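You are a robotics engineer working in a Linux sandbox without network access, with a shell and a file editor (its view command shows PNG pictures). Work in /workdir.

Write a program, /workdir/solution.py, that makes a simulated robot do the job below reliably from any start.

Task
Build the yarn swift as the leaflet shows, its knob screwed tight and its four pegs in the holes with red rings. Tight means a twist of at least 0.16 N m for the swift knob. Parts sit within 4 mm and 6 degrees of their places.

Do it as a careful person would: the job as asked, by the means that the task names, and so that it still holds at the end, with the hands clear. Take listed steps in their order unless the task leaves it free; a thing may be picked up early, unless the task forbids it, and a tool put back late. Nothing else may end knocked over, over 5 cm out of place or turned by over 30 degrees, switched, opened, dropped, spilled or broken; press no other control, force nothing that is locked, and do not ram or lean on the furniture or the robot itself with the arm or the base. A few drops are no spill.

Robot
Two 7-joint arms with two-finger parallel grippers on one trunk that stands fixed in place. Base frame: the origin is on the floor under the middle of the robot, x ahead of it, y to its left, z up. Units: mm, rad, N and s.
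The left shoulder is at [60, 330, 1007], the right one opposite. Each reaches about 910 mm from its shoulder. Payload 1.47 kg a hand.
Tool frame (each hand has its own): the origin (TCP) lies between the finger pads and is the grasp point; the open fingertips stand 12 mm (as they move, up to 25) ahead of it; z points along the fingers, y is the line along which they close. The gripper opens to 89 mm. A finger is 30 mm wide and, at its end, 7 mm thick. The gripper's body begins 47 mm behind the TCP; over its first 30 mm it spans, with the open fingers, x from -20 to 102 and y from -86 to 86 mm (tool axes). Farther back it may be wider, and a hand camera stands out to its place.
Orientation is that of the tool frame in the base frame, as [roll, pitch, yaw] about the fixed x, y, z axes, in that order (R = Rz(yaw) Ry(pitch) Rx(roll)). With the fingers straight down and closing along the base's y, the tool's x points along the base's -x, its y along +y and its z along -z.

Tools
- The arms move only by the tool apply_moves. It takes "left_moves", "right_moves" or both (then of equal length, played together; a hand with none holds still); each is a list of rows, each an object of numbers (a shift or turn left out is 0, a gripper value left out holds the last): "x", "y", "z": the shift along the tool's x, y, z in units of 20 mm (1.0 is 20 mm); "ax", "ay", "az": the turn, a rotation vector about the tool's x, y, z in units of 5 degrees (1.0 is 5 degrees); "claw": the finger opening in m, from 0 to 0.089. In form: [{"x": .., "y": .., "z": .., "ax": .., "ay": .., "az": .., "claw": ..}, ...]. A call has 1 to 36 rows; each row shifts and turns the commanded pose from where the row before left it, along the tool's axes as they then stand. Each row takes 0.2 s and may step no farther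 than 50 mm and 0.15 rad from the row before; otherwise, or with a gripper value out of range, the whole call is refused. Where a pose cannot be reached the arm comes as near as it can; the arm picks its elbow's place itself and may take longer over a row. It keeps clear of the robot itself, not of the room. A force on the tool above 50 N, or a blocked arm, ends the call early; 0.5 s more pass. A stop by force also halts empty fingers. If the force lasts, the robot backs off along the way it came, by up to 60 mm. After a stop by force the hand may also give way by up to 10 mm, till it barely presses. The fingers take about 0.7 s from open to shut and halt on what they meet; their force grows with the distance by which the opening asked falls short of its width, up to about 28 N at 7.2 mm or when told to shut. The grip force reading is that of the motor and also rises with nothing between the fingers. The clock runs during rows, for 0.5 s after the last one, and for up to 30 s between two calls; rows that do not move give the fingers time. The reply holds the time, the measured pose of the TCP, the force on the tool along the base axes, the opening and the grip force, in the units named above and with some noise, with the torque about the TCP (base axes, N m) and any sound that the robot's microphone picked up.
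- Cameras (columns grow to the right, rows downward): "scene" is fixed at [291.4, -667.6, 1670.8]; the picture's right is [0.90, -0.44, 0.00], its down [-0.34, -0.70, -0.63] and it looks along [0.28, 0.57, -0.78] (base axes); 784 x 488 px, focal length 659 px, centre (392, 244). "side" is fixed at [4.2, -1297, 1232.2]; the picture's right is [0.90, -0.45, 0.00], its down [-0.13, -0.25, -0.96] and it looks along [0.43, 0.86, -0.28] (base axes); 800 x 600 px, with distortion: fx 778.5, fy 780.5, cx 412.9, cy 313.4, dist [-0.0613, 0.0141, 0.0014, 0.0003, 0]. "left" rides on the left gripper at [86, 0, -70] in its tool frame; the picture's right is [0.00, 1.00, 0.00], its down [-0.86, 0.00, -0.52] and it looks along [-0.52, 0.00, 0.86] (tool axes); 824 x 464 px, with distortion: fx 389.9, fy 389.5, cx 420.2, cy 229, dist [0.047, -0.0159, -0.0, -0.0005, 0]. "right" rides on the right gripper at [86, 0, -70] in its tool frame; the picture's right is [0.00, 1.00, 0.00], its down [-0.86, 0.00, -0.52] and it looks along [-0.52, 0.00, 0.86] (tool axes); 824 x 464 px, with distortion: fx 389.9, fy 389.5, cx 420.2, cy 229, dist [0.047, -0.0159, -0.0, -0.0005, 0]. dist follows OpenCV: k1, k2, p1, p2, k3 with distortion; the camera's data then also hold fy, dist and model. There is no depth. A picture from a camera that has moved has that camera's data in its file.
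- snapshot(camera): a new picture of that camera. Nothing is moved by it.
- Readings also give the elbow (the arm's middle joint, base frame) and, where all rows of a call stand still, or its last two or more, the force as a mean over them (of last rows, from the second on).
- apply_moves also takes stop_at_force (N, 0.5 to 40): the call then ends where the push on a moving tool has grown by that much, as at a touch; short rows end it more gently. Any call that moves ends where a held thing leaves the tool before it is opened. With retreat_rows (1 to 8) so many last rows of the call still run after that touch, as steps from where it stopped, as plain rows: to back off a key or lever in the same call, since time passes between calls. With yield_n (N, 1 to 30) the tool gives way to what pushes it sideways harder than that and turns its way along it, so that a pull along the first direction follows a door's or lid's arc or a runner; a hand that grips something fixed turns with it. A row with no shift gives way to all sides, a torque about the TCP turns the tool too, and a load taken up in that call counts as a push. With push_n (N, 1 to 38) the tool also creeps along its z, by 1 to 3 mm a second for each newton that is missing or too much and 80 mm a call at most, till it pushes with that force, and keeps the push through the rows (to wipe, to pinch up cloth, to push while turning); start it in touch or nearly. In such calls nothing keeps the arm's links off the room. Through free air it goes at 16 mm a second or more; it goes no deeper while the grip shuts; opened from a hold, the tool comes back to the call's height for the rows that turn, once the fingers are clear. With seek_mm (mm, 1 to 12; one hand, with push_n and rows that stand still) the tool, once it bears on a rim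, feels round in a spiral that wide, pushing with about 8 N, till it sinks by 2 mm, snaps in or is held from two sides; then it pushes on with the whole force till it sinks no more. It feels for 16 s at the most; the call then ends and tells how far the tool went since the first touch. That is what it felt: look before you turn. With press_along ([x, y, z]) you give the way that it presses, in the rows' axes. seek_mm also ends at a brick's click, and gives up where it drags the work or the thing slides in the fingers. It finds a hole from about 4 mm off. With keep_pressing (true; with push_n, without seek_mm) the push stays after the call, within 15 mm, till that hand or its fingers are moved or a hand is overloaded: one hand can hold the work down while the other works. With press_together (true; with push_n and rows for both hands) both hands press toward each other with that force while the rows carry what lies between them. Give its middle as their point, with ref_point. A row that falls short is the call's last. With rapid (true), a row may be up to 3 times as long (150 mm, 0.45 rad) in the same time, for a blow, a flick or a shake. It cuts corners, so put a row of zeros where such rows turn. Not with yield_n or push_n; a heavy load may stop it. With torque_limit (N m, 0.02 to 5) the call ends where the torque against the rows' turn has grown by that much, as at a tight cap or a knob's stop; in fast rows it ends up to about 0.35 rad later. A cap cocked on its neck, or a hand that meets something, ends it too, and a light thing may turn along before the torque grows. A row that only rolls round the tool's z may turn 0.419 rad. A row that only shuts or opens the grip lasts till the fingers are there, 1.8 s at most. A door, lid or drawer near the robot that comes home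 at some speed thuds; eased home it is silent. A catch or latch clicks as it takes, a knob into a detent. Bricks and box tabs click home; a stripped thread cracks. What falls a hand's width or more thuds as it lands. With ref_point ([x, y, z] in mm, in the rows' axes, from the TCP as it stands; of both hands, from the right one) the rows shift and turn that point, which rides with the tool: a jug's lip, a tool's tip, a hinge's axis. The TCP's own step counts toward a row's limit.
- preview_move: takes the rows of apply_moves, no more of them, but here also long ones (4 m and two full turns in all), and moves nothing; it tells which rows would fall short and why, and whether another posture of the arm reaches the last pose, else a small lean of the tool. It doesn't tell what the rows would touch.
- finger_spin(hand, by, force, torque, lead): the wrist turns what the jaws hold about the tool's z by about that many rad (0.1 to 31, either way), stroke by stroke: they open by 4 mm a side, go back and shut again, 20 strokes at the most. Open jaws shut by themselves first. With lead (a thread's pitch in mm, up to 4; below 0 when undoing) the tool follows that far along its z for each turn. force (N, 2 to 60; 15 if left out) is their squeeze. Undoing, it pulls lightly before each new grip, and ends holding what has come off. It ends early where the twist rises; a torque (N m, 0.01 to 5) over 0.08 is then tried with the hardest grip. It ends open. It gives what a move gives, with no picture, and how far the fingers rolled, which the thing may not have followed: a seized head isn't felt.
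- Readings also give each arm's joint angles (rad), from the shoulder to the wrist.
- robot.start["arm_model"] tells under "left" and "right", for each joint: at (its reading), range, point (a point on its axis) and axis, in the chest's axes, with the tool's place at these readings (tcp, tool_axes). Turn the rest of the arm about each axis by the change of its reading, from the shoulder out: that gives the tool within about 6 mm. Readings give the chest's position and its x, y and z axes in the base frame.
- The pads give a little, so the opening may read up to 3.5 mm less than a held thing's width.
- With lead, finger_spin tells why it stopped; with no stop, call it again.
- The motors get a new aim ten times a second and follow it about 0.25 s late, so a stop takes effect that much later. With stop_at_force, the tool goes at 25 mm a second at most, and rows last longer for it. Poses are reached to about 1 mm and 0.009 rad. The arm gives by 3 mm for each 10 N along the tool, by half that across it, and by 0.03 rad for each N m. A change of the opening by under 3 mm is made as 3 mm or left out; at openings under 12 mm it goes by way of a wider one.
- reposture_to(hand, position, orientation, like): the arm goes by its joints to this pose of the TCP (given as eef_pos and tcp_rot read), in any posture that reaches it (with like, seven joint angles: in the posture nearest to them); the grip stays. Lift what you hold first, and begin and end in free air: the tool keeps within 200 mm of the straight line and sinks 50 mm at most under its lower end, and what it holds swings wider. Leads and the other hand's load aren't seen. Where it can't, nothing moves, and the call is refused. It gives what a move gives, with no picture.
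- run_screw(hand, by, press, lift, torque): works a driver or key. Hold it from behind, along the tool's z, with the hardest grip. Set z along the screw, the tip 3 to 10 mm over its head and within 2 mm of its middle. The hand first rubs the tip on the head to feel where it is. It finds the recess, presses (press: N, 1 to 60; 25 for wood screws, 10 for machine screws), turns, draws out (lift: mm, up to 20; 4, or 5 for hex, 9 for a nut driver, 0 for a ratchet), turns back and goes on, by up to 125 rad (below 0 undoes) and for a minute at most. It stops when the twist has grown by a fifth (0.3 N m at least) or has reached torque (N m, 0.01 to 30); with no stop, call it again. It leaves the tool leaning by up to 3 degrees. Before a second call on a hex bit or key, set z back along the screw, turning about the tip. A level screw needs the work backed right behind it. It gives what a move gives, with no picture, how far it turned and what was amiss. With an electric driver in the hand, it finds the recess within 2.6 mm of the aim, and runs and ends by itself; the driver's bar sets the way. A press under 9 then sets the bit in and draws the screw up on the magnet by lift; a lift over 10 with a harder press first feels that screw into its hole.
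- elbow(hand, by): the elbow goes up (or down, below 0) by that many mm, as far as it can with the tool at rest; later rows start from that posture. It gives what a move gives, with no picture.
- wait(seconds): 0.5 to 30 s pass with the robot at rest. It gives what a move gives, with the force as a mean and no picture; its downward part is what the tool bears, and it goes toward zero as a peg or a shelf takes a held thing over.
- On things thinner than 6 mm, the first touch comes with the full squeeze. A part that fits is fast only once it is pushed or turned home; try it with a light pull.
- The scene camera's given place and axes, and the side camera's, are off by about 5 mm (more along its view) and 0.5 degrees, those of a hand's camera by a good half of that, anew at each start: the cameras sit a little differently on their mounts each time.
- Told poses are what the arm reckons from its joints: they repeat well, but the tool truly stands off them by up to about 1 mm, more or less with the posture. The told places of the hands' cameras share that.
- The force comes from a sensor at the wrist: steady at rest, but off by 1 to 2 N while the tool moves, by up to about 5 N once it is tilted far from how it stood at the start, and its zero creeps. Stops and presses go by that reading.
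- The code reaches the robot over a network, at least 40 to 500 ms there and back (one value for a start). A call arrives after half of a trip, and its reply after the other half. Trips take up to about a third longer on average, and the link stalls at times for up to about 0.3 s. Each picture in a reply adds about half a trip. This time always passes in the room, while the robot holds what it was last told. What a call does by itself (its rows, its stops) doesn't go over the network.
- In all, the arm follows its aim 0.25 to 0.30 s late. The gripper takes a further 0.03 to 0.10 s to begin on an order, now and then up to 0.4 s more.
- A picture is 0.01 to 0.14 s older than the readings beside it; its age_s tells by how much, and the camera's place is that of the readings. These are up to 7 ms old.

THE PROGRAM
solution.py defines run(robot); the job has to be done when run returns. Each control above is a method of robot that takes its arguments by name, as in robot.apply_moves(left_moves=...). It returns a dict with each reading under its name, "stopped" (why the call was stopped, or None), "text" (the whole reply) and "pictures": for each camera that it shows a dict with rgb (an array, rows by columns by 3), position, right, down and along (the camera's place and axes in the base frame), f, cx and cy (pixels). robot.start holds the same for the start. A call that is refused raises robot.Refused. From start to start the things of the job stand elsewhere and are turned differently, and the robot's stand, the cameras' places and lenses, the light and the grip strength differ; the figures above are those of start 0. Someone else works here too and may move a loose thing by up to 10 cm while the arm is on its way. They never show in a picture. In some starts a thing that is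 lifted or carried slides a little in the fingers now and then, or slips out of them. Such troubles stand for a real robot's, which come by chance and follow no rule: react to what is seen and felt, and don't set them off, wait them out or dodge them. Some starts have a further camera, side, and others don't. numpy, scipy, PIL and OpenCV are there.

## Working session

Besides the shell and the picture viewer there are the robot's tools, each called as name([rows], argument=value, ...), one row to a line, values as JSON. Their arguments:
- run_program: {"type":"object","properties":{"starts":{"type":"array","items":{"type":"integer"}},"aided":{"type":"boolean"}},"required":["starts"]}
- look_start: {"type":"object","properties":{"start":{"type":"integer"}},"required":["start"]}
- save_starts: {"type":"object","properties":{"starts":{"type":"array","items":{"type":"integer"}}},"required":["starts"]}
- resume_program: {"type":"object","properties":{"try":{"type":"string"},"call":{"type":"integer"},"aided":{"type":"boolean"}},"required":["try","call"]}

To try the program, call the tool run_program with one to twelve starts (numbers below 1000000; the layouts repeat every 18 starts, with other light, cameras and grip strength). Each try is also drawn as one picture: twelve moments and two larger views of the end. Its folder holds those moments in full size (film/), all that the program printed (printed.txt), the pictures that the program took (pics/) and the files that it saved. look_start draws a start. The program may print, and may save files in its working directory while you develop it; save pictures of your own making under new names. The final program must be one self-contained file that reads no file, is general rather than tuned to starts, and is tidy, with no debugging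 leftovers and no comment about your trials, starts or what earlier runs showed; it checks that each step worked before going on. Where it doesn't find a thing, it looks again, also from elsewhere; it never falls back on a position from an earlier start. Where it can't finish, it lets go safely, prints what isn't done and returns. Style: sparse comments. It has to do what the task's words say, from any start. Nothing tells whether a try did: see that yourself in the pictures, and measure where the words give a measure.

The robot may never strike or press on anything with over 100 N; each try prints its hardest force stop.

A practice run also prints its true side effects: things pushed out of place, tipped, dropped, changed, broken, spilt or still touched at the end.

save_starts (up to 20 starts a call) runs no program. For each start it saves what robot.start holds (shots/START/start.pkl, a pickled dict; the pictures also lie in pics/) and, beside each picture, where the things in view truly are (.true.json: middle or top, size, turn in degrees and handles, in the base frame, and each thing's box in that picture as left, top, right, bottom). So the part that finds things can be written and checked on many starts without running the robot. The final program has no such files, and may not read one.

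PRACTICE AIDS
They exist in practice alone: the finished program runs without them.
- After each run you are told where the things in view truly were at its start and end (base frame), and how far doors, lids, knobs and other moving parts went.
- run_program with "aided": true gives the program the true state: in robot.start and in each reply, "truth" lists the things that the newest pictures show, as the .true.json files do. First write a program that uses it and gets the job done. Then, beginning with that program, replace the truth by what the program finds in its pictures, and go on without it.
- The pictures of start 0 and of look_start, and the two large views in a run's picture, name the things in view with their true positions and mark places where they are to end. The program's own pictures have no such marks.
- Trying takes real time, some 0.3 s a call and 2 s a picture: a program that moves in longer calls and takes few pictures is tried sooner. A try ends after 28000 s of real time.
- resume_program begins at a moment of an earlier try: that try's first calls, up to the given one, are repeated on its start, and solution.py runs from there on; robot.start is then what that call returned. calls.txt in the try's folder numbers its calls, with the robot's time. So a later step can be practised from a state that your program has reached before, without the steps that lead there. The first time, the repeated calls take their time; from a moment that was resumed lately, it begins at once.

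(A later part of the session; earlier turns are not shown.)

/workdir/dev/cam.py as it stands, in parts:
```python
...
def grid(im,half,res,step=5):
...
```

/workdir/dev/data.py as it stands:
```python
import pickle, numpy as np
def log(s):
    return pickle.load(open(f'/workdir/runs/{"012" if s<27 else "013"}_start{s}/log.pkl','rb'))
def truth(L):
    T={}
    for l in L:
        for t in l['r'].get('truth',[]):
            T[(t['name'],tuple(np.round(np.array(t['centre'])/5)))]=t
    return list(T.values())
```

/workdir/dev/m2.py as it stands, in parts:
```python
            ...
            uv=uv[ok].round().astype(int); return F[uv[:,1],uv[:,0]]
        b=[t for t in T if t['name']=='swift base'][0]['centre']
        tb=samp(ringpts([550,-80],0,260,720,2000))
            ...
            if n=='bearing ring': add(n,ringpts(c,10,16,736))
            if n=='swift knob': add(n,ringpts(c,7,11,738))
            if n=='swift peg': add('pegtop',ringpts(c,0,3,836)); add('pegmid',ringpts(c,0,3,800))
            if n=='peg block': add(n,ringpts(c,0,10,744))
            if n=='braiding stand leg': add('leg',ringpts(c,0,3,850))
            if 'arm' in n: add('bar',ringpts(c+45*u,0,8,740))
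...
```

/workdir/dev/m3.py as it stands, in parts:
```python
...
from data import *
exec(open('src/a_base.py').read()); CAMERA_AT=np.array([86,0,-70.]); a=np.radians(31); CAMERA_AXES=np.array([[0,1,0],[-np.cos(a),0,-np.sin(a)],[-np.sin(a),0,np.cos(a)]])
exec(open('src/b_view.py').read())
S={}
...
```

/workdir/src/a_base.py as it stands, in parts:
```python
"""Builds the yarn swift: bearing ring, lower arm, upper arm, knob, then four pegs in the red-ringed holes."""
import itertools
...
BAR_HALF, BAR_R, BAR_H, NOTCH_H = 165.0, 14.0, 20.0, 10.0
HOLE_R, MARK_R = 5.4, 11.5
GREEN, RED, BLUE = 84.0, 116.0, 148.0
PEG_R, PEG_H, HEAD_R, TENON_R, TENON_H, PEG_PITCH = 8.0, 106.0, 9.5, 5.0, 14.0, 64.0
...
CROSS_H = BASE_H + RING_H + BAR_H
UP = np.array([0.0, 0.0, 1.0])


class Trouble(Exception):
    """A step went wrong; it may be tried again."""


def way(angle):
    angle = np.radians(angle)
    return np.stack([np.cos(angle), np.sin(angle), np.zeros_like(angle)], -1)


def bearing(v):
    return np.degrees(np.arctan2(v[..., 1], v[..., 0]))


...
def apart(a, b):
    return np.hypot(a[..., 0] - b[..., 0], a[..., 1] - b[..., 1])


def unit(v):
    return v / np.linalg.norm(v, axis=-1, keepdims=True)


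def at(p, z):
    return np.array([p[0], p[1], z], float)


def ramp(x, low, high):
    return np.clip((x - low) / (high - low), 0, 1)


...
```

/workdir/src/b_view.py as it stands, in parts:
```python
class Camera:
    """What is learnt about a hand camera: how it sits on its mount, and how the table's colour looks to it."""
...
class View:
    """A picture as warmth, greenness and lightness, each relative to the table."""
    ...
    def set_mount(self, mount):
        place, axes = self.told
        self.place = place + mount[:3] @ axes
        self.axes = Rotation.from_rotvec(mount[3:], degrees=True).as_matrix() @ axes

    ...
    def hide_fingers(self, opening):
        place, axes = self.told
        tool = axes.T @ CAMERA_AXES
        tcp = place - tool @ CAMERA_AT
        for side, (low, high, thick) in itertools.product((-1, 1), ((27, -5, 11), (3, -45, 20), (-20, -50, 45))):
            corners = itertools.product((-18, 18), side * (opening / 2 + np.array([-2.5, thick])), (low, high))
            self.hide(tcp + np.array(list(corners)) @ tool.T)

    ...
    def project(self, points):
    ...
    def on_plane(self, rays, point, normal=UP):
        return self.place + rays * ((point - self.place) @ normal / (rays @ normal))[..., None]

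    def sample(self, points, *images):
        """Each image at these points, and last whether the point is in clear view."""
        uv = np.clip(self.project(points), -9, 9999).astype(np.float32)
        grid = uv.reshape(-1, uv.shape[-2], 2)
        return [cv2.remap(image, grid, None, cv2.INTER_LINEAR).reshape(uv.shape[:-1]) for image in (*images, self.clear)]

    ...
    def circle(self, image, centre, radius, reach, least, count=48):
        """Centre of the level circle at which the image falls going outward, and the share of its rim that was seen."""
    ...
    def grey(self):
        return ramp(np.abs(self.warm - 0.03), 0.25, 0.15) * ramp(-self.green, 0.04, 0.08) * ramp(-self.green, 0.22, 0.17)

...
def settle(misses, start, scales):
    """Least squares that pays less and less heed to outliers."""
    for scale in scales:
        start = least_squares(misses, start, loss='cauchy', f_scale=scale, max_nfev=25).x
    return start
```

```bash
cd /workdir && python3 - <<'EOF'
import re
s=open('src/a_base.py').read()
s=s.replace('''UP = np.array([0.0, 0.0, 1.0])
''','''UP = np.array([0.0, 0.0, 1.0])

# A hand's camera in its tool frame.
CAMERA_AT = np.array([86.0, 0.0, -70.0])
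CAMERA_AXES = np.array([[0, 1, 0], [-0.8555, 0, -0.5178], [-0.5178, 0, 0.8555]])
''')
s=s.rstrip('\n')+'''


def fingertips(opening):
    """How far the fingertips stand ahead of the TCP."""
    return np.sqrt(55 ** 2 - (opening / 2 - 9) ** 2) - 30


'''
open('src/a_base.py','w').write(s)
s=open('src/b_view.py').read()
s=s.replace('''((27, -5, 11), (3, -45, 20), (-20, -50, 45))):
            corners = itertools.product((-18, 18), side * (opening / 2 + np.array([-2.5, thick])), (low, high))''','''((2, -30, 12), (-22, -60, 20), (-46, -66, 42))):
            corners = itertools.product((-18, 18), side * (opening / 2 + np.array([-2.5, thick])), fingertips(opening) + np.array([low, high]))''')
open('src/b_view.py','w').write(s)
EOF
cat > src/c_find.py <<'EOF'
def blobs(mask):
    """Middle and radius, in pixels, of each roundish patch."""
    found = []
    for outline in cv2.findContours(mask.astype(np.uint8), cv2.RETR_EXTERNAL, cv2.CHAIN_APPROX_NONE)[0]:
        if len(outline) > 16:
            middle, axes, _ = cv2.fitEllipse(cv2.convexHull(outline)) if len(cv2.convexHull(outline)) > 5 else (0, (0, 1), 0)
            if min(axes) > max(7, 0.45 * max(axes)) and cv2.contourArea(cv2.convexHull(outline)) > 0.65 * axes[0] * axes[1]:
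                found.append((np.array(middle), max(axes) / 2))
    return found


def bar_ends(view):
    """Where the green, red and blue ring of each bar end in view lie; their spacing tells how far off they are."""
    seen = view.clear > 0
    greens = blobs(seen & (view.paint(GREEN) > 0.1))
    blues = blobs(seen & (view.warm < -0.2) & (view.green < -0.06) & (view.light > -0.7))
    ends = []
    for (red, size), (green, a), (blue, b) in itertools.product(blobs(seen & (view.green < -0.25)), greens, blues):
        gap = np.linalg.norm(blue - green)
        if 2.5 < gap / size < 7 and np.linalg.norm((green + blue) / 2 - red) < 0.12 * gap and max(a, b, size) < 1.6 * min(a, b, size):
            rays = view.rays([green, red, blue])
            if rays[:, 2].max() < -0.4:
                slopes = rays / -rays[:, 2:]
                ends.append(view.place + slopes * (BLUE - GREEN) / apart(slopes[0], slopes[2]))
    return ends


def marks(view, centre, axis, reach=4.0, sides=(1, -1)):
    """Of a bar expected about here: the distance along it of each coloured ring that is seen, and the ray to it."""
    found = []
    for radius in (GREEN, RED, BLUE):
        paint = view.paint(radius)
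        for side in sides:
            point, share = view.circle(paint, centre + side * radius * axis, MARK_R, reach, 0.08)
            if share > 0.7:
                found.append((side * radius, unit(point - view.place)))
    return found


def off_ray(view, rays, points):
    """How far the points lie beside their rays."""
    return np.cross(points - view.place, rays).ravel()


def find_bars(views, top):
    """Middle and direction of each bar that lies with its top at this height."""
    groups = []
    for view in views:
        for end in bar_ends(view):
            if abs(end[1, 2] - top) > 0.07 * (view.place[2] - top):
                continue
            green, red, blue = view.on_plane(unit(end - view.place), UP * top)
            axis = unit(blue - green)
            middle = red - RED * axis
            for group in groups:
                if apart(group[0][0], middle) < 20 and abs(group[0][1] @ axis) > 0.97:
                    group.append((middle, axis, red))
                    break
            else:
                groups.append([(middle, axis, red)])
    bars = []
    for group in sorted(groups, key=len, reverse=True):
        sides = np.array([np.sign(g[1] @ group[0][1]) for g in group])
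        reds = np.array([g[2] for g in group])
        if abs(sides.sum()) < len(group):
            a, b = np.median(reds[sides > 0], 0), np.median(reds[sides < 0], 0)
            bars.append(((a + b) / 2, unit(a - b)))
        else:
            axis = unit(np.median([g[1] for g in group], 0))
            bars.append((np.median(reds, 0) - RED * axis, axis))
    return bars


def notch_up(views, centre):
    """Whether the middle hole opens into a notch: it is then seen lower than the bar's top."""
    votes = 0.0
    for view in views:
        dark = -view.light
        point, share = view.circle(dark, centre - UP * NOTCH_H / 2, HOLE_R, 5, 0.15)
        if share > 0.5:
            ray = unit(point - view.place)
            votes += apart(view.on_plane(ray, centre), centre) - apart(view.on_plane(ray, centre - UP * NOTCH_H), centre)
    return votes > 0


def calibrate(views, bars):
    """Sets the cameras' mounts so that all views agree on the bars' rings. Gives the height of the bars' tops."""
    cameras = list({id(v.camera): v.camera for v in views}.values())
    seen = [(v, k, *map(np.array, zip(*m))) for v in views for k, bar in enumerate(bars) if (m := marks(v, *bar, reach=6))]
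    if not seen:
        raise Trouble('no coloured rings in view')

    def misses(q):
        mounts = q[:6 * len(cameras)].reshape(-1, 6)
        poses = q[mounts.size + 1:].reshape(-1, 3)
        out = [(mounts / [6, 6, 6, 1, 1, 1]).ravel()]
        for view, k, along, rays in seen:
            view.set_mount(view.camera.mount)
            pixels = rays @ view.axes.T
            view.set_mount(mounts[cameras.index(view.camera)])
            points = at(poses[k], q[mounts.size]) + along[:, None] * way(poses[k, 2])
            out.append(off_ray(view, pixels @ view.axes, points))
        return np.concatenate(out)
    start = np.concatenate([*(c.mount for c in cameras), bars[0][0][2:], *([*c[:2], bearing(a)] for c, a in bars)])
    fit = settle(misses, start, (3.0, 0.6))
    DEBUG.append((misses(fit), fit))
    for k, camera in enumerate(cameras):
        camera.mount = fit[6 * k:6 * k + 6]
    for view in views:
        view.set_mount(view.camera.mount)
    return fit[6 * len(cameras)]


DEBUG = []
EOF
cat > dev/t1.py <<'EOF'
import sys,time; sys.path.insert(0,'dev')
from data import *
for f in ('a_base','b_view','c_find'): exec(open(f'src/{f}.py').read())
np.set_printoptions(suppress=True,precision=2,linewidth=200)
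for s in range(18,36):
    t0=time.time()
    L=log(s); T=truth(L); C={'left':Camera(),'right':Camera()}
    V=[View(l['pic'],C[l['cam']],88.8) for l in L]
    zs=np.array([e[1,2] for v in V for e in bar_ends(v)])
    top=np.median(zs); bars=find_bars(V,top); n=len(bars)
    top2=calibrate(V,bars[:2]); bars=find_bars(V,top2); top3=calibrate(V,bars[:2])
    r,fit=DEBUG[-1]
    err=[]
    for c,a in bars[:2]:
        t=min([t for t in T if 'arm' in t['name']],key=lambda t:apart(np.array(t['centre']),c))
        err.append((c[:2]-t['centre'][:2],notch_up(V,c)==('lower' in t['name'])))
    print(s,len(zs),n,'%.1f %.1f %.1f sd %.1f rms %.2f'%(top,top2,top3,zs.std(),r[12:].std()),fit[:6],fit[6:12],*[f'{e} {o}' for e,o in err],'%.1fs'%(time.time()-t0))
EOF
python3 dev/t1.py
```

```text
18 22 2 737.3 741.2 741.4 sd 3.5 rms 0.44 [-1.53  2.85  3.51  0.41  0.19  0.11] [-0.76  0.85 -4.37  0.38 -0.41 -0.05] [ 0.23 -1.01] True [-0.46 -0.67] True 1.4s
19 20 2 737.6 743.5 743.5 sd 1.4 rms 0.49 [ 3.83  0.23 -5.39  0.14  0.1  -0.15] [ 1.73 -0.06 -4.75  0.07  0.21 -0.21] [-0.61  0.59] True [-1.35  0.54] True 1.7s
20 21 2 741.4 743.7 743.7 sd 1.1 rms 0.69 [-1.56  2.35 -0.47  0.18 -0.05  0.32] [-0.79  1.27  1.19  0.17 -0.22 -0.3 ] [-0.52  0.6 ] True [-1.43 -0.07] True 1.5s
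21 20 2 738.4 742.4 742.5 sd 1.5 rms 0.55 [-1.17  2.29 -0.22 -0.02 -0.11 -0.05] [-4.72  4.15 -1.48  0.1  -0.28  0.53] [-0.33  0.13] True [ 0.37 -0.19] True 1.4s
22 21 2 741.1 742.5 743.2 sd 2.4 rms 0.73 [1.7  3.54 3.67 0.01 0.07 0.19] [ 1.77 -0.74 -2.71  0.19 -0.41  0.15] [-0.71  0.68] True [-1.23 -0.68] True 2.1s
23 24 2 738.7 742.5 742.5 sd 3.0 rms 0.47 [-1.79  2.12 -0.13 -0.06  0.14 -0.23] [ 3.92  2.92 -4.64 -0.23  0.33 -0.12] [-0.77 -0.  ] True [-2.54 -0.12] True 1.4s
24 19 2 735.6 742.6 742.6 sd 1.5 rms 0.49 [-0.38 -0.5  -2.35  0.33 -0.13  0.36] [ 3.58  3.21 -4.84 -0.07  0.14 -0.05] [-1.1  -1.23] True [ 0.09 -0.44] True 1.3s
25 22 2 741.5 740.5 740.5 sd 2.6 rms 0.67 [1.78 0.69 3.55 0.2  0.73 0.33] [ 0.58  4.14  2.3  -0.17  0.02  0.09] [-0.74 -0.26] True [-0.98  0.08] True 2.0s
26 22 2 738.3 742.2 742.2 sd 3.9 rms 0.51 [-1.29 -1.96  0.94  0.21 -0.07  0.18] [-1.08  0.94 -5.46  0.35 -0.18  0.3 ] [-1.2   0.96] True [-1.26  0.77] True 1.5s
27 24 2 741.9 742.8 742.8 sd 1.5 rms 0.66 [ 1.67  0.81  1.67  0.07  0.11 -0.01] [-0.02  1.56  1.21  0.31  0.41 -0.18] [-0.87  1.14] True [0.06 1.04] True 1.5s
28 22 2 739.7 743.8 743.8 sd 2.4 rms 0.77 [-1.14 -1.42 -0.59  0.23 -0.19 -0.26] [-2.11 -4.07 -6.54  0.17 -0.23  0.11] [-1.92  1.38] True [-0.67  1.68] True 1.4s
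29 24 2 738.7 742.5 742.5 sd 1.3 rms 0.53 [ 0.63 -2.82 -2.03  0.29 -0.33 -0.04] [-0.2   1.36 -2.9  -0.01  0.04  0.12] [ 0.08 -0.74] True [ 0.81 -0.27] True 1.6s
30 24 2 738.3 743.8 743.8 sd 2.3 rms 0.63 [ 0.01 -0.09 -1.76  0.5  -0.14 -0.12] [-1.43  4.82 -7.63 -0.58 -0.19 -0.25] [ 1.5  -0.63] True [-0.22 -0.2 ] True 1.6s
31 21 2 742.7 742.0 742.0 sd 1.3 rms 0.56 [ 0.2  -1.77  2.2   0.17 -0.16 -0.26] [ 1.9  -0.06  3.2   0.14 -0.04  0.01] [-0.28  0.28] True [-1.62  0.65] True 1.5s
32 23 2 737.6 742.0 742.0 sd 1.9 rms 0.62 [-1.48  3.11  0.41 -0.25 -0.21  0.12] [-4.35 -0.29 -4.37 -0.1  -0.47 -0.13] [0.25 0.4 ] True [-0.69 -0.23] True 1.4s
33 20 2 741.9 742.6 742.6 sd 1.7 rms 0.45 [ 3.63 -1.06  3.01 -0.04  0.27 -0.11] [ 0.57  2.1   0.42 -0.18  0.14  0.15] [-0.61 -1.14] True [-0.15  0.  ] True 1.5s
34 22 2 739.8 740.7 741.1 sd 1.7 rms 0.78 [-0.53 -2.28 -0.37 -0.15 -0.02  0.43] [ 0.36 -0.95 -0.2   0.44  0.55  0.23] [-2.52  0.28] True [ 0.13 -0.8 ] True 1.9s
35 20 2 739.0 743.8 743.8 sd 1.9 rms 0.44 [-0.69  0.66 -0.33  0.16  0.18 -0.31] [ 0.17  1.92 -3.37 -0.17  0.26 -0.05] [ 1.17 -0.68] True [-0.13 -0.85] True 1.4s
```

```bash
cd /workdir && cat > dev/t2.py <<'EOF'
import sys,time; sys.path.insert(0,'dev')
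from data import *
for f in ('a_base','b_view','c_find'): exec(open(f'src/{f}.py').read())
np.set_printoptions(suppress=True,precision=2,linewidth=200)
for s in range(18,30):
    L=log(s); T=truth(L); C={'left':Camera(),'right':Camera()}
    V=[View(l['pic'],C[l['cam']],88.8) for l in L]
    top=np.median([e[1,2] for v in V for e in bar_ends(v)]); bars=find_bars(V,top)
    top2=calibrate(V,bars[:2]); bars=find_bars(V,top2)
    cams=[C['left'],C['right']]
    seen=[]
    for i,v in enumerate(V):
        for k,bar in enumerate(bars):
            m=marks(v,*bar)
            if m:
                al,rays=map(np.array,zip(*m)); seen.append((i,k,al,v.project(v.place+100*rays)))
    lens0=V[0].lens.copy(); dist0=V[0].dist.copy()
    def run(free_view,free_lens,free_sp):
        def misses(q):
            mounts=q[:12].reshape(2,6); z=q[12]; poses=q[13:19].reshape(2,3); sp=q[19:22]; ln=q[22:30].reshape(2,4); pv=q[30:].reshape(-1,6)
            out=[(mounts/[30,30,30,3,3,3]).ravel(),sp*(0.001 if free_sp else 100),ln.ravel()*(0.001 if free_lens else 100),(pv*([.2,.2,.2,2,2,2] if free_view else [100]*6)).ravel()]
            for i,k,al,px in seen:
                v=V[i]; c=cams.index(v.camera); v.set_mount(mounts[c]+pv[i])
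                v.lens=lens0+np.array([[ln[c,0],0,ln[c,1]],[0,ln[c,0],ln[c,2]],[0,0,0]]); v.dist=dist0+[ln[c,3]/100,0,0,0,0]
                a=al+np.sign(al)*sp[((np.abs(al)-84)/32).round().astype(int)]
                out.append((v.project(at(poses[k],z)+a[:,None]*way(poses[k,2]))-px).ravel())
            return np.concatenate(out)
        q=np.concatenate([cams[0].mount,cams[1].mount,[top2],*([*c[:2],bearing(a)] for c,a in bars),np.zeros(11+6*len(V))])
        f=least_squares(misses,q,loss='soft_l1',f_scale=0.5,max_nfev=12)
        r=f.fun[23+6*len(V):]
        print(s,free_view,free_lens,free_sp,'px rms %.2f z %.1f'%(r.std(),f.x[12]),'sp',f.x[19:22],'lens',f.x[22:30] if free_lens else '','view sd',f.x[30:].reshape(-1,6).std(0) if free_view else '')
    run(0,0,1); run(0,1,1); run(1,0,1)
    if s>22: break
EOF
python3 dev/t2.py
```

```text
18 0 0 1 px rms 0.27 z 741.0 sp [0.92 0.86 0.82] lens  view sd 
18 0 1 1 px rms 0.19 z 740.8 sp [1.03 1.01 0.96] lens [-1.55 -0.68 -1.2   0.43  0.58  0.22 -0.26  0.4 ] view sd 
18 1 0 1 px rms 0.02 z 740.8 sp [0.89 0.83 0.79] lens  view sd [0.19 0.14 0.19 0.01 0.02 0.01]
19 0 0 1 px rms 0.18 z 740.4 sp [1.14 1.18 1.25] lens  view sd 
19 0 1 1 px rms 0.15 z 740.6 sp [1.09 1.09 1.15] lens [-1.31 -0.75 -1.55  0.03 -0.12 -0.17 -1.17 -0.34] view sd 
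19 1 0 1 px rms 0.03 z 740.3 sp [1.07 1.08 1.12] lens  view sd [0.09 0.15 0.16 0.02 0.01 0.01]
20 0 0 1 px rms 0.65 z 741.0 sp [1.16 1.23 1.33] lens  view sd 
20 0 1 1 px rms 0.56 z 740.1 sp [1.3  1.41 1.45] lens [-0.09 -0.55 -3.43  0.01 -1.49 -2.42  5.6   2.43] view sd 
20 1 0 1 px rms 0.09 z 743.2 sp [0.74 0.66 0.57] lens  view sd [0.09 0.12 0.31 0.12 0.06 0.1 ]
21 0 0 1 px rms 0.34 z 740.1 sp [1.1  1.15 1.17] lens  view sd 
21 0 1 1 px rms 0.25 z 739.6 sp [1.22 1.29 1.35] lens [ 0.23 -0.24  0.58 -0.02  0.13  1.5  -0.24  0.5 ] view sd 
21 1 0 1 px rms 0.14 z 741.5 sp [0.91 0.86 0.79] lens  view sd [0.1  0.04 0.27 0.06 0.08 0.03]
22 0 0 1 px rms 0.42 z 739.4 sp [1.28 1.41 1.49] lens  view sd 
22 0 1 1 px rms 0.32 z 740.0 sp [1.12 1.23 1.33] lens [-3.03  0.4  -0.45 -0.34 -2.15 -1.05 -2.59 -0.42] view sd 
22 1 0 1 px rms 0.35 z 742.4 sp [0.73 0.69 0.6 ] lens  view sd [0.04 0.05 0.14 0.09 0.08 0.06]
23 0 0 1 px rms 0.31 z 741.1 sp [0.98 0.97 1.  ] lens  view sd 
23 0 1 1 px rms 0.26 z 740.8 sp [0.98 0.96 1.01] lens [ 0.28 -1.78 -0.96  0.04  1.1  -1.61  1.12 -0.31] view sd 
23 1 0 1 px rms 0.04 z 740.5 sp [0.99 0.98 0.99] lens  view sd [0.23 0.18 0.21 0.02 0.02 0.03]
```

```bash
cd /workdir && sed -i 's/GREEN, RED, BLUE = 84.0, 116.0, 148.0/GREEN, RED, BLUE = 85.0, 117.0, 149.0/' src/a_base.py && python3 dev/t1.py | cut -c1-200 && cat > dev/t3.py <<'EOF'
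import sys,time; sys.path.insert(0,'dev')
from data import *
for f in ('a_base','b_view','c_find'): exec(open(f'src/{f}.py').read())
np.set_printoptions(suppress=True,precision=1,linewidth=200)
for s in map(int,sys.argv[1:]):
    L=log(s); T=truth(L); C={'left':Camera(),'right':Camera()}
    V=[View(l['pic'],C[l['cam']],88.8) for l in L]
    top=np.median([e[1,2] for v in V for e in bar_ends(v)]); bars=find_bars(V,top)
    top2=calibrate(V,bars[:2]); fit=DEBUG[-1][1]
    for i,v in enumerate(V):
        for k in range(2):
            c=at(fit[13+3*k:],fit[12]); a=way(fit[15+3*k]); m=marks(v,c,a)
            if m: print(s,i,L[i]['tag'],L[i]['cam'],k,*[f'{int(al)}:{(v.on_plane(r,c)-c-al*a)[:2]}' for al,r in m])
EOF
python3 dev/t3.py 20 22
```

```text
18 22 2 737.3 740.9 740.9 sd 3.5 rms 0.18 [-3.38  3.98  2.05  0.23 -0.06 -0.1 ] [-0.7   1.53 -4.96  0.28 -0.39 -0.05] [ 0.42 -0.78] True [-0.27 -0.7 ] True 1.5s
19 20 2 737.6 740.9 740.9 sd 1.4 rms 0.15 [ 2.56 -0.32 -5.05  0.1  -0.11 -0.11] [ 2.64 -1.43 -3.65  0.13  0.35 -0.19] [-0.56  0.75] True [-1.08  0.37] True 1.4s
20 21 2 741.4 741.1 741.1 sd 1.1 rms 0.47 [-2.08  1.14  0.79  0.24 -0.11  0.29] [-2.18  1.64  1.5  -0.01 -0.42 -0.53] [-0.52  0.19] True [-1.32  0.  ] True 1.6s
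21 20 2 738.4 740.3 740.3 sd 1.5 rms 0.25 [-2.64  1.61 -0.49 -0.   -0.33 -0.19] [-3.85  3.18 -0.41  0.13 -0.17  0.48] [-0.3   0.07] True [ 0.67 -0.22] True 1.5s
22 21 2 741.1 740.0 740.0 sd 2.4 rms 0.37 [1.42 0.96 5.3  0.19 0.03 0.13] [ 2.05 -2.75 -0.65  0.3  -0.38  0.21] [-0.46  0.88] True [-0.84 -0.91] True 1.7s
23 24 2 738.7 741.0 741.0 sd 3.0 rms 0.23 [-2.24  1.89  0.34 -0.08  0.09 -0.18] [ 2.51  3.05 -5.   -0.31  0.11 -0.17] [-0.4   0.23] True [-2.2  -0.61] True 1.4s
24 19 2 735.6 740.5 740.5 sd 1.5 rms 0.18 [ 0.29 -0.85 -2.67  0.29  0.02  0.2 ] [ 2.    2.03 -5.34  0.05 -0.14 -0.02] [-1.05 -1.18] True [ 0.13 -0.68] True 1.4s
25 22 2 741.5 739.7 739.7 sd 2.6 rms 0.23 [1.27 0.74 2.63 0.17 0.64 0.38] [ 0.29  2.66  2.93  0.01 -0.05  0.17] [-0.71 -0.53] True [-0.95  0.07] True 1.8s
26 22 2 738.3 740.8 740.8 sd 3.9 rms 0.10 [-0.52 -2.02  0.39  0.18  0.06  0.13] [ 0.02  1.02 -6.    0.29 -0.    0.27] [-0.98  1.11] True [-1.2   0.59] True 1.4s
27 24 2 741.9 740.7 740.7 sd 1.5 rms 0.20 [ 0.35  0.21  1.84  0.07 -0.09  0.02] [-1.48  1.32  1.01  0.26  0.14 -0.16] [-0.63  1.2 ] True [0.29 0.93] True 1.5s
28 22 2 739.7 742.4 742.4 sd 2.4 rms 0.44 [-1.49 -1.21 -1.2   0.13 -0.22 -0.44] [-1.84 -2.14 -6.41 -0.18 -0.2  -0.04] [-1.72  1.37] True [-0.37  1.19] True 1.5s
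29 24 2 738.7 741.0 741.0 sd 1.3 rms 0.15 [ 1.2  -2.33 -1.77  0.14 -0.22 -0.1 ] [-0.42  1.15 -2.63 -0.05  0.02  0.11] [ 0.49 -0.53] True [ 0.78 -0.43] True 1.6s
30 24 2 738.3 741.2 741.2 sd 2.3 rms 0.49 [ 0.58  1.42 -0.6   0.03 -0.03 -0.04] [-1.21  2.19 -5.78 -0.33 -0.15 -0.25] [ 1.71 -0.62] True [ 0.07 -0.27] True 1.4s
31 21 2 742.7 739.9 739.9 sd 1.3 rms 0.34 [-0.75 -2.2   2.23  0.13 -0.32 -0.22] [ 2.8  -0.48  3.27  0.11  0.09 -0.05] [-0.03  0.16] True [-1.6   0.76] True 1.4s
32 23 2 737.6 740.5 740.5 sd 1.9 rms 0.20 [-1.82  2.87 -0.13 -0.26 -0.26  0.09] [-2.22 -0.15 -5.25 -0.15 -0.14 -0.18] [0.74 0.43] True [-0.41 -0.63] True 1.3s
33 20 2 741.9 740.8 740.8 sd 1.7 rms 0.14 [ 2.7  -1.54  3.05 -0.05  0.13 -0.08] [-0.69  1.63  0.27 -0.16 -0.07  0.07] [-0.42 -1.01] True [ 0.05 -0.24] True 1.3s
34 22 2 739.8 740.2 740.2 sd 1.7 rms 0.51 [ 0.03 -1.29 -0.68 -0.37  0.06  0.51] [-0.54 -0.36 -0.99  0.32  0.39  0.2 ] [-2.15  0.42] True [ 0.46 -0.85] True 1.8s
35 20 2 739.0 741.3 741.3 sd 1.9 rms 0.26 [-1.65  0.09  0.37  0.12  0.07 -0.44] [-1.41  0.23 -3.   -0.   -0.   -0.05] [ 1.63 -0.5 ] True [-0.03 -0.89] True 1.4s
20 0 start left 0 85:[-0.1 -0.2] 117:[ 0.1 -0.4] 149:[-0.2 -0.1]
20 0 start left 1 85:[-0.2 -0.1] -85:[-0.2 -0.2] 117:[-0.2 -0.1] -117:[-0.2 -0.2] 149:[-0.3 -0.1] -149:[-0.1 -0.3]
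20 1 start right 0 85:[0.3 0.7] -85:[0.6 0.3] 117:[0.2 0.8] 149:[0.2 0.9]
20 2 outer left 1 85:[ 0.5 -0. ] -85:[ 0.4 -0.2] 117:[ 0.6 -0.1] -117:[ 0.3 -0.1] 149:[ 0.5 -0. ] -149:[ 0.3 -0.2]
20 3 outer right 0 85:[1.6 0.3] -85:[ 1.7 -0.6] 117:[1.7 0.5] -117:[ 1.8 -0.7] 149:[1.8 0.6] -149:[ 1.9 -0.9]
20 4 inner left 0 -85:[-1.7  1.6] -117:[-1.6  1.3] -149:[-1.5  1.2]
20 4 inner left 1 85:[-0.9 -0.4] -85:[-0.8  0.4] 117:[-1.  -0.6]
20 5 far left 0 85:[-0.1 -0.5] -85:[-0.3 -0.9] 117:[-0.1 -0.5] -117:[-0.4 -1. ] 149:[-0.1 -0.4]
20 5 far left 1 117:[ 0.1 -0.3] 149:[ 0.2 -0.4]
20 6 cal left 1 85:[0.3 0.2] -85:[-0.2  0.7] 117:[0.3 0.1] -117:[-0.3  0.8] 149:[ 0.4 -0. ] -149:[-0.4  0.9]
20 7 cal left 1 -85:[0.6 0. ] -117:[0.4 0.1] -149:[0.3 0.1]
20 8 cal left 1 85:[-0.   0.7] -85:[ 0.  -0.1] 117:[-0.1  0.9] -117:[-0.  -0.3] 149:[-0.2  1. ] -149:[-0.1 -0.5]
20 9 inner right 0 -85:[-0.2  0.8] -117:[-0.3  0.7] -149:[-0.4  0.6]
20 9 inner right 1 -149:[-0.3  0.6]
20 10 far right 0 85:[-0.3 -0.1] 117:[-0.1 -0.1] 149:[-0.1 -0.1]
20 11 cal right 0 85:[ 0.  -0.5] -85:[ 0.4 -0.3] 117:[-0.2 -0.5] -117:[ 0.2 -0.3] 149:[-0.6 -0.5] -149:[-0.1 -0.3]
20 12 cal right 0 -85:[0.1 0.9] -117:[0.1 0.9] -149:[0.1 0.9]
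20 13 cal right 0 85:[ 0.4 -0.1] -85:[-0.1 -0.4] 117:[0.7 0. ] -117:[ 0.  -0.4] 149:[1.  0.1] -149:[ 0.1 -0.5]
22 0 start left 0 85:[-0.   0.1] -85:[-0.1 -0.3] 117:[-0.1  0.1] -117:[-0.3 -0.3] 149:[-0.1  0.2] -149:[-0.3 -0.4]
22 0 start left 1 85:[0.2 0.4] 117:[0.1 0.3] -117:[0.4 0.4] -149:[0.3 0.7]
22 1 start right 0 85:[ 0.1 -0.5] 117:[ 0.1 -0.4] 149:[ 0.  -0.4] -149:[ 0.4 -0.9]
22 1 start right 1 85:[-0.3  0.1] -85:[-0.3  0.1] 117:[-0.3  0.1] -117:[-0.3  0.1] 149:[-0.3  0.2] -149:[-0.4  0.1]
22 2 outer left 0 -85:[-0.3  0.3] -117:[-0.4  0.2] -149:[-0.4  0.3]
22 3 outer right 1 85:[-0.1 -0.3] -85:[0.2 0.1] 117:[-0.2 -0.4] -117:[0.2 0.3] 149:[-0.4 -0.5] -149:[0.2 0.3]
22 4 inner left 0 85:[-0.4 -0. ] 117:[-0.4  0.1] 149:[-0.5  0.1]
22 4 inner left 1 149:[-0.1  2.1]
22 5 far left 0 85:[-0.   0.4] -85:[0.3 0.7] -117:[0.4 0.8] -149:[0.5 0.8]
22 6 cal left 0 85:[-0.5  0.2] -85:[ 0.2 -0.1] 117:[-0.6  0.3] -117:[ 0.5 -0.1] -149:[ 0.8 -0.2]
22 7 cal left 0 85:[-0.2 -0.5] 117:[-0.3 -0.6] 149:[-0.3 -0.6]
22 8 cal left 0 85:[0.2 0.3] -85:[0.4 0.2] 117:[0.  0.3] -117:[0.3 0.3] 149:[-0.2  0.3] -149:[0.3 0.2]
22 8 cal left 1 -85:[-0.1  4.1]
22 9 inner right 0 85:[-0.1 -0.2] 117:[-0.2 -0.1] 149:[-0.3  0. ]
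22 9 inner right 1 85:[0.3 0.5] 117:[0.1 0.4] 149:[0.1 0.4]
22 10 far right 0 -85:[ 0.4 -2.1] -117:[ 0.4 -2.2] -149:[ 0.4 -2.5]
22 10 far right 1 -85:[-0.1 -0.5] -117:[-0.  -0.4] -149:[-0.1 -0.3]
22 11 cal right 0 85:[0.1 2.1] 117:[-0.7  2.5]
22 11 cal right 1 85:[ 0.  -0.2] -85:[ 0.2 -0.2] 117:[-0.1 -0.2] -117:[ 0.2 -0.2] 149:[-0.1 -0.2] -149:[ 0.1 -0.2]
22 12 cal right 1 85:[-0.2  0.2] 117:[-0.4  0.2] 149:[-0.6  0.3]
22 13 cal right 1 85:[ 0.  -0.4] -85:[ 0.1 -0.2] 117:[-0.  -0.4] -117:[ 0.2 -0.2] 149:[-0.  -0.4] -149:[ 0.2 -0.1]
```

```bash
cd /workdir && cat > src/d_search.py <<'EOF'
class Grid:
    """A square raster on the table."""

    def __init__(self, low, high, step):
        self.low, self.step = np.array(low[:2], float), step
        x, y = (np.arange(low[k], high[k], step, dtype=np.float32) for k in (0, 1))
        self.points = np.dstack([*np.meshgrid(x, y, indexing='ij'), np.zeros((len(x), len(y)), np.float32)])

    def mean(self, values, radius, hollow=None):
        """Mean over a disc or an annulus round each cell."""
        n = int(radius / self.step)
        r = np.hypot(*np.mgrid[-n:n + 1, -n:n + 1]) * self.step
        kernel = ((r <= radius) & (r >= (hollow or 0))).astype(np.float32)
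        return cv2.filter2D(values.astype(np.float32), -1, kernel / kernel.sum())

    def consensus(self, views, colours, heights):
        """For each colour, how much of it the views see above each cell at these heights; last, how many views see there."""
        total = 0
        for view in views:
            images = [colour(view) * view.clear for colour in colours]
            seen = np.mean([view.sample(self.points + UP * z, *images) for z in heights], 0)
            total = total + seen * ramp(-unit(self.points + UP * heights[0] - view.place)[..., 2], 0.45, 0.7)
        return [*(total[:-1] / np.maximum(total[-1], 0.3)), total[-1]]

    def peaks(self, score, least, spacing):
        top = (score > least) & (score == ndimage.maximum_filter(score, int(2 * spacing / self.step)))
        found = []
        for point in self.points[top][np.argsort(-score[top])].astype(float):
            if all(apart(point, other) > spacing for other in found):
                found.append(point)
        return found


def bright(view):
    return view.grey() * ramp(view.light, -0.05, 0.2)


def dark(view):
    return view.grey() * ramp(view.light, 0.1, -0.1)


def spot_discs(grid, views, colour, radius, z):
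    share, bare, count = grid.consensus(views, (colour, View.bare), [z])
    around = grid.mean(share, radius + 16, radius + 8) + 0.3 * (1 - grid.mean(bare + (count < 0.3), radius + 16, radius + 8))
    score = grid.mean(share, radius - 2, 0.4 * radius) - around
    DEBUG.append(score)
    return grid.peaks(score, 0.3, radius)


def spot_rods(grid, views, colour, heights):
    share, count = grid.consensus(views, (colour,), heights)
    score = (grid.mean(share, 5) - grid.mean(share, 26, 18)) * (count > 1.2)
    DEBUG.append(score)
    return grid.peaks(score, 0.35, 22)


EOF
cat > dev/t4.py <<'EOF'
import sys,time; sys.path.insert(0,'dev')
from data import *
for f in ('a_base','b_view','c_find','d_search'): exec(open(f'src/{f}.py').read())
np.set_printoptions(suppress=True,precision=2,linewidth=200)
ims=[]
for s in range(18,36):
    t0=time.time()
    L=log(s); T=truth(L); C={'left':Camera(),'right':Camera()}
    V=[View(l['pic'],C[l['cam']],88.8) for l in L]
    top=np.median([e[1,2] for v in V for e in bar_ends(v)]); bars=find_bars(V,top)
    z=calibrate(V,bars[:2])-BAR_H
    V=[v for v,l in zip(V,L) if l['tag']!='cal']
    G=Grid((200,-720),(1020,520),3.0); out=f'{s} '
    def rep(name,pts):
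        global out
        sc=DEBUG[-1]; tr=[np.array(t['centre']) for t in T if t['name']==name]
        out+=f'| {name[-4:]}: '
        for p in pts:
            e=min(apart(p,t) for t in tr); v=sc[tuple(((p[:2]-G.low)/G.step).round().astype(int))]
            out+='%.2f(%s) '%(v,'%.0f'%e if e<20 else 'X%d,%d'%tuple(p[:2]))
    rep('swift base',spot_discs(G,V,View.walnut,BASE_R,z+25))
    rep('bearing ring',spot_discs(G,V,bright,RING_R,z+10))
    rep('swift knob',spot_discs(G,V,dark,KNOB_R,z+10))
    rep('swift peg',spot_rods(G,V,View.walnut,z+np.array([45,65,85,105.])))
    rep('braiding stand leg',spot_rods(G,V,View.beech,z+np.array([90,120,150.])))
    print(out,'%.1fs'%(time.time()-t0))
    b,p,n=G.consensus(V,(View.bare,lambda v:v.grey()),[z])
    ims.append((255*np.dstack([p,b,(n<0.3)]))[::-1,::-1])
cv2.imwrite('v/a.png',np.vstack([np.hstack(ims[i:i+3]) for i in range(0,18,3)]).astype(np.uint8))
EOF
python3 dev/t4.py
```

```text
18 | base: 0.82(3) | ring: 0.98(4) 0.72(X902,-528) 0.37(X836,-528) | knob: 0.92(2) 0.59(X530,-516) 0.48(X749,-456) 0.47(X677,-456) 0.41(X626,-228) 0.40(X725,-558) 0.40(X200,294) 0.39(X641,96) 0.32(X200,-315) |  peg: 0.82(1) 0.82(2) 0.79(2) 0.77(3) 0.43(X686,-606) 0.38(X623,-600) |  leg: 0.76(X659,-510) 0.69(X698,-567) 0.68(3) 0.52(X713,-453) 0.42(X851,27) 0.40(X734,-426) 0.40(X680,-420) 0.37(X845,-243)  1.6s
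19 | base: 0.90(2) | ring: 1.00(2) 0.47(X902,-414) 0.46(X782,-684) 0.45(X782,-630) 0.40(X731,-630) 0.36(X716,-291) 0.31(X902,429) | knob: 0.98(3) 0.67(X434,-615) 0.66(X281,-129) 0.55(X647,-555) 0.51(X575,-555) 0.50(X941,21) 0.48(X983,-312) 0.41(X542,-270) 0.40(X281,63) 0.39(X521,24) 0.39(X983,-354) 0.36(X431,-3) 0.34(X254,483) 0.32(X449,-279) 0.31(X548,-300) |  peg: 0.86(4) 0.86(3) 0.84(1) 0.83(2) 0.44(X722,-144) 0.40(X368,99) |  leg: 0.69(X530,-525) 0.69(5) 0.66(4) 0.56(X512,-558) 0.44(14) 0.39(X818,-267) 0.37(X542,-594) 0.35(X725,-141)  1.6s
20 | base: 0.86(4) | ring: 0.99(2) 0.53(X782,-687) 0.48(X896,-489) 0.45(X770,-159) 0.42(X893,435) 0.40(X839,-477) 0.37(X845,-621) 0.34(X836,435) | knob: 0.88(1) 0.58(X479,-462) 0.52(X902,-534) 0.51(X326,-33) 0.48(X623,-408) 0.43(X926,-177) 0.41(X326,-159) 0.40(X329,96) 0.40(X698,-405) 0.39(X512,99) 0.38(X428,39) 0.38(X551,-135) 0.36(X548,-162) 0.36(X1019,144) 0.35(X704,-471) 0.32(X281,-129) |  peg: 0.87(3) 0.85(1) 0.82(1) 0.78(2) 0.53(X641,-561) 0.42(X779,-27) 0.39(X785,-114) 0.38(X884,108) |  leg: 0.73(X620,-468) 0.71(X644,-513) 0.70(4) 0.67(X674,-471) 0.67(2) 0.39(X641,-375) 0.36(X782,-27)  1.7s
21 | base: 0.87(3) | ring: 0.99(0) 0.73(X899,-525) 0.53(X848,-525) 0.41(X770,-195) 0.37(X782,-630) 0.31(X770,-720) 0.31(X950,-207) 0.30(X788,-525) | knob: 0.96(1) 0.62(X479,-513) 0.50(X623,-456) 0.50(X698,-456) 0.45(X926,120) 0.44(X326,-159) 0.42(X491,-189) 0.40(X626,75) 0.40(X329,93) 0.37(X581,-159) 0.36(X614,99) 0.36(X326,-33) 0.36(X200,-387) 0.32(X200,-315) 0.31(X713,132) |  peg: 0.86(2) 0.83(1) 0.83(1) 0.82(1) 0.51(X629,-603) 0.39(X578,-603) 0.38(X401,222) |  leg: 0.73(7) 0.69(11) 0.68(20) 0.68(11) 0.66(6) 0.48(X596,-360) 0.45(X554,-456) 0.38(X494,222)  1.7s
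22 | base: 0.82(3) 0.47(X584,-720) 0.36(X674,-720) | ring: 0.91(4) 0.45(X821,-222) 0.42(X893,426) | knob: 0.89(2) 0.66(X536,-567) 0.55(X752,-573) 0.48(X674,-507) 0.46(X965,-249) 0.45(X749,-507) 0.43(X674,-573) 0.37(X206,-390) 0.35(X284,-132) 0.34(X296,72) 0.34(X959,120) 0.33(X512,-267) 0.33(X668,-606) 0.31(X200,-321) 0.31(X206,291) |  peg: 0.79(3) 0.78(6) 0.77(4) 0.74(3) 0.42(X683,-645) |  leg: 0.42(X593,-516) 0.38(X659,-561)  1.6s
23 | base: 0.90(4) | ring: 0.99(1) 0.67(X902,-531) 0.48(X842,-678) 0.46(X779,-210) 0.43(X842,-525) 0.42(X899,435) 0.39(X767,-720) 0.34(X836,435) | knob: 0.82(2) 0.59(X476,-513) 0.50(X623,-456) 0.46(X698,-456) 0.42(X326,-162) 0.40(X323,-36) 0.40(X329,93) 0.39(X464,-189) 0.38(X536,81) 0.36(X1013,-258) 0.36(X560,-219) 0.36(X1013,-297) 0.34(X530,105) 0.31(X701,-522) |  peg: 0.86(4) 0.85(1) 0.84(3) 0.83(3) 0.44(X626,-591) 0.42(X761,-561) 0.41(X785,-72) |  leg: 0.72(X704,-486) 0.71(17) 0.71(10) 0.68(X701,-561) 0.67(X674,-522) 0.46(X458,-465) 0.35(X545,-501)  1.5s
24 | base: 0.88(1) 0.31(X497,-720) | ring: 0.95(1) 0.66(X881,-534) 0.48(X899,-477) 0.40(X833,-531) 0.40(X896,432) 0.38(X815,-687) 0.37(X845,-720) 0.36(X1019,-492) 0.33(X848,-441) 0.32(X785,-570) | knob: 0.91(2) 0.70(X281,-132) 0.59(X428,-513) 0.56(X989,-441) 0.55(X986,9) 0.47(X461,-171) 0.46(X572,-459) 0.45(X647,-456) 0.43(X281,63) 0.39(X551,129) 0.36(X554,-183) 0.35(X986,-483) 0.33(X626,72) 0.33(X620,-558) |  peg: 0.83(0) 0.83(3) 0.82(3) 0.81(3) 0.42(X476,-603) 0.38(X587,-354) 0.37(X602,-603) |  leg: 0.73(6) 0.71(18) 0.71(X629,-522) 0.69(19) 0.68(15) 0.53(X416,-291) 0.52(X836,-330) 0.39(X377,195) 0.36(X473,-315) 0.36(X542,-342) 0.36(X545,-435) 0.35(X401,-471) 0.35(X545,-492)  1.5s
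25 | base: 0.68(6) 0.50(X536,-720) | ring: 0.88(0) 0.66(X779,-585) 0.55(X779,-687) | knob: 0.75(1) 0.68(X485,-567) 0.46(X695,-507) 0.43(X623,-507) 0.41(X326,-162) 0.40(X320,-33) 0.39(X326,90) 0.34(X620,-570) 0.34(X296,72) 0.33(X206,-309) 0.31(X278,-129) |  peg: 0.72(3) 0.72(1) 0.69(3) 0.69(2) 0.39(X659,-633) |  leg: 0.71(17) 0.63(X671,-558) 0.54(X551,-489) 0.45(X617,-561) 0.40(X392,-135)  1.9s
26 | base: 0.84(5) 0.45(X533,-720) | ring: 0.98(1) 0.60(X782,-585) 0.56(X779,-687) 0.49(X908,-441) 0.41(X758,-330) 0.38(X899,435) 0.35(X944,-348) | knob: 0.96(1) 0.69(X485,-564) 0.51(X695,-504) 0.51(X443,-186) 0.49(X623,-504) 0.44(X326,-162) 0.43(X323,-33) 0.43(X329,93) 0.38(X620,-576) 0.38(X542,-60) 0.37(X281,477) 0.37(X536,-183) 0.35(X539,-210) 0.33(X275,-126) 0.31(X638,-30) 0.31(X971,-75) |  peg: 0.84(3) 0.83(2) 0.82(4) 0.81(3) 0.49(X626,-648) 0.38(X503,-642) 0.38(X659,-645) |  leg: 0.63(16) 0.60(9) 0.53(X551,-507) 0.45(X500,-336) 0.44(X695,-615) 0.39(X383,-297) 0.38(X767,-267) 0.36(X464,-474) 0.35(X362,-288)  1.7s
27 | base: 0.90(3) | ring: 0.98(1) 0.69(X896,-525) 0.53(X836,-525) 0.46(X800,-318) 0.38(X779,-630) 0.33(X902,-384) 0.31(X770,-720) | knob: 0.95(1) 0.60(X479,-513) 0.51(X623,-456) 0.48(X965,75) 0.47(X698,-456) 0.44(X602,108) 0.42(X329,-159) 0.42(X566,-204) 0.40(X326,93) 0.40(X326,-33) 0.32(X701,99) |  peg: 0.85(3) 0.83(3) 0.82(3) 0.82(1) 0.48(X629,-606) 0.42(X503,-600) 0.37(X578,-603) |  leg: 0.69(20) 0.68(14) 0.67(X716,-573) 0.67(14) 0.65(10) 0.42(X560,-462) 0.36(X803,-255) 0.36(X581,-426)  1.6s
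28 | base: 0.91(7) 0.47(X584,-720) 0.31(X671,-720) | ring: 0.98(2) 0.35(X917,90) 0.32(X905,-309) 0.31(X905,435) | knob: 0.97(2) 0.68(X536,-564) 0.50(X674,-504) 0.48(X746,-504) 0.45(X752,-567) 0.44(X587,-270) 0.36(X677,-573) 0.33(X521,36) |  peg: 0.86(3) 0.84(1) 0.82(1) 0.81(2) 0.44(X677,-645) 0.42(X884,-156) 0.38(X620,-648) 0.36(X884,-84) |  leg: 0.71(13) 0.50(X596,-501) 0.39(X500,-474)  1.6s
29 | base: 0.88(0) | ring: 0.98(1) 0.74(X899,-528) 0.54(X851,-528) | knob: 0.96(1) 0.61(X479,-513) 0.48(X623,-459) 0.47(X287,-135) 0.42(X701,-459) 0.42(X206,-396) 0.41(X200,204) 0.39(X551,102) 0.36(X530,-192) 0.34(X200,-315) 0.33(X293,69) 0.30(X203,294) |  peg: 0.85(4) 0.85(4) 0.84(4) 0.83(3) 0.47(X578,-618) 0.45(X629,-603) 0.37(X533,-603) |  leg: 0.71(7) 0.70(20) 0.69(7) 0.67(X731,-597) 0.67(4) 0.46(X674,3) 0.46(X464,-462) 0.37(X677,48) 0.36(X476,-426) 0.36(X521,-423)  1.5s
30 | base: 0.90(1) 0.49(X536,-720) | ring: 0.99(2) 0.62(X788,-582) | knob: 0.96(1) 0.67(X482,-567) 0.49(X200,207) 0.46(X695,-507) 0.46(X623,-507) 0.43(X200,294) 0.40(X512,-213) 0.39(X332,93) 0.36(X623,-576) 0.35(X605,-237) 0.35(X701,60) 0.35(X602,54) 0.33(X326,-33) 0.30(X320,-159) |  peg: 0.86(3) 0.84(2) 0.83(0) 0.80(3) 0.52(X626,-651) 0.39(X785,-108) 0.36(X575,-654) |  leg: 0.67(11) 0.66(1) 0.61(X638,-612) 0.45(X560,-504) 0.35(X587,-480)  1.5s
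31 | base: 0.91(1) | ring: 0.98(2) 0.71(X899,-429) 0.51(X824,-525) 0.48(X902,-519) 0.43(X857,-234) 0.34(X782,474) 0.34(X974,120) 0.33(X899,429) 0.32(X926,162) 0.32(X830,-429) | knob: 0.89(2) 0.60(X905,-465) 0.54(X533,-414) 0.48(X674,-354) 0.42(X623,-120) 0.40(X548,225) 0.37(X992,99) 0.34(X200,-315) 0.34(X623,-96) 0.33(X719,-126) 0.32(X746,-354) |  peg: 0.86(4) 0.85(1) 0.84(3) 0.84(1) 0.46(X620,-510) 0.44(X545,-510) 0.36(X575,-510) |  leg: 0.72(6) 0.68(5) 0.66(16) 0.49(9) 0.48(X737,-336) 0.43(X854,-87) 0.41(X851,-186) 0.40(X683,-333)  1.5s
32 | base: 0.91(2) 0.49(X584,-720) 0.35(X671,-720) | ring: 0.89(1) 0.45(X809,-384) 0.45(X827,-711) 0.42(X914,-477) 0.36(X959,-225) | knob: 0.96(0) 0.67(X992,-3) 0.67(X533,-564) 0.51(X674,-507) 0.49(X749,-507) 0.47(X599,-246) 0.44(X644,51) 0.41(X374,-159) 0.39(X950,6) 0.36(X200,-390) 0.34(X674,-573) 0.34(X752,-570) 0.33(X701,-270) 0.31(X374,-36) 0.30(X599,-270) 0.30(X644,78) |  peg: 0.83(1) 0.82(1) 0.81(2) 0.81(1) 0.41(X686,-648) 0.37(X620,-648) |  leg: 0.73(X668,-573) 0.72(X662,-498) 0.42(X599,-504)  1.4s
33 | base: 0.90(0) | ring: 0.98(3) 0.56(X902,-528) 0.52(X860,-528) 0.45(X776,-372) 0.38(X902,426) 0.37(X896,-471) | knob: 0.93(1) 0.60(X476,-516) 0.49(X326,-36) 0.44(X623,-459) 0.44(X329,90) 0.43(X617,78) 0.42(X698,-456) 0.40(X326,-162) 0.39(X611,-210) 0.39(X518,-234) 0.30(X278,-129) |  peg: 0.83(4) 0.82(4) 0.81(1) 0.79(3) |  leg: 0.71(5) 0.70(9) 0.45(X467,-459) 0.39(X641,-417) 0.37(X782,-306) 0.36(X593,-363)  1.4s
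34 | base: 0.91(6) | ring: 0.99(2) 0.56(X1019,-249) 0.42(X965,-243) 0.40(X890,-510) 0.40(X896,-240) 0.34(X1019,-120) 0.33(X920,36) 0.31(X893,-477) 0.31(X977,-42) | knob: 0.98(2) 0.54(X584,-465) 0.48(X728,-405) 0.48(X800,-408) 0.45(X665,-159) 0.42(X200,-312) 0.41(X563,165) 0.32(X653,129) |  peg: 0.83(3) 0.82(3) 0.81(2) 0.79(1) 0.41(X584,-636) 0.40(X728,-558) 0.35(X668,-573) 0.35(X584,-558) |  leg: 0.69(9) 0.51(X776,-369) 0.47(X728,-375) 0.47(X533,-564) 0.41(X692,-459) 0.39(X629,-426)  1.7s
35 | base: 0.90(4) 0.52(X536,-720) | ring: 0.96(2) 0.68(X785,-582) 0.39(X827,-357) 0.39(X902,429) 0.34(X908,-405) 0.32(X950,-339) | knob: 0.95(1) 0.78(X482,-564) 0.67(X200,294) 0.50(X623,-507) 0.46(X200,201) 0.41(X605,-261) 0.41(X299,-144) 0.40(X704,-279) 0.39(X698,-507) 0.38(X995,-72) 0.38(X200,-147) 0.37(X620,-573) 0.37(X200,177) 0.35(X203,-312) 0.31(X980,33) |  peg: 0.81(3) 0.80(3) 0.74(3) 0.72(4) 0.46(X626,-648) 0.38(X575,-666) 0.36(X662,-648) |  leg: 0.68(X701,-606) 0.65(13) 0.62(16) 0.49(X512,-486) 0.44(X668,-486)  1.5s
```

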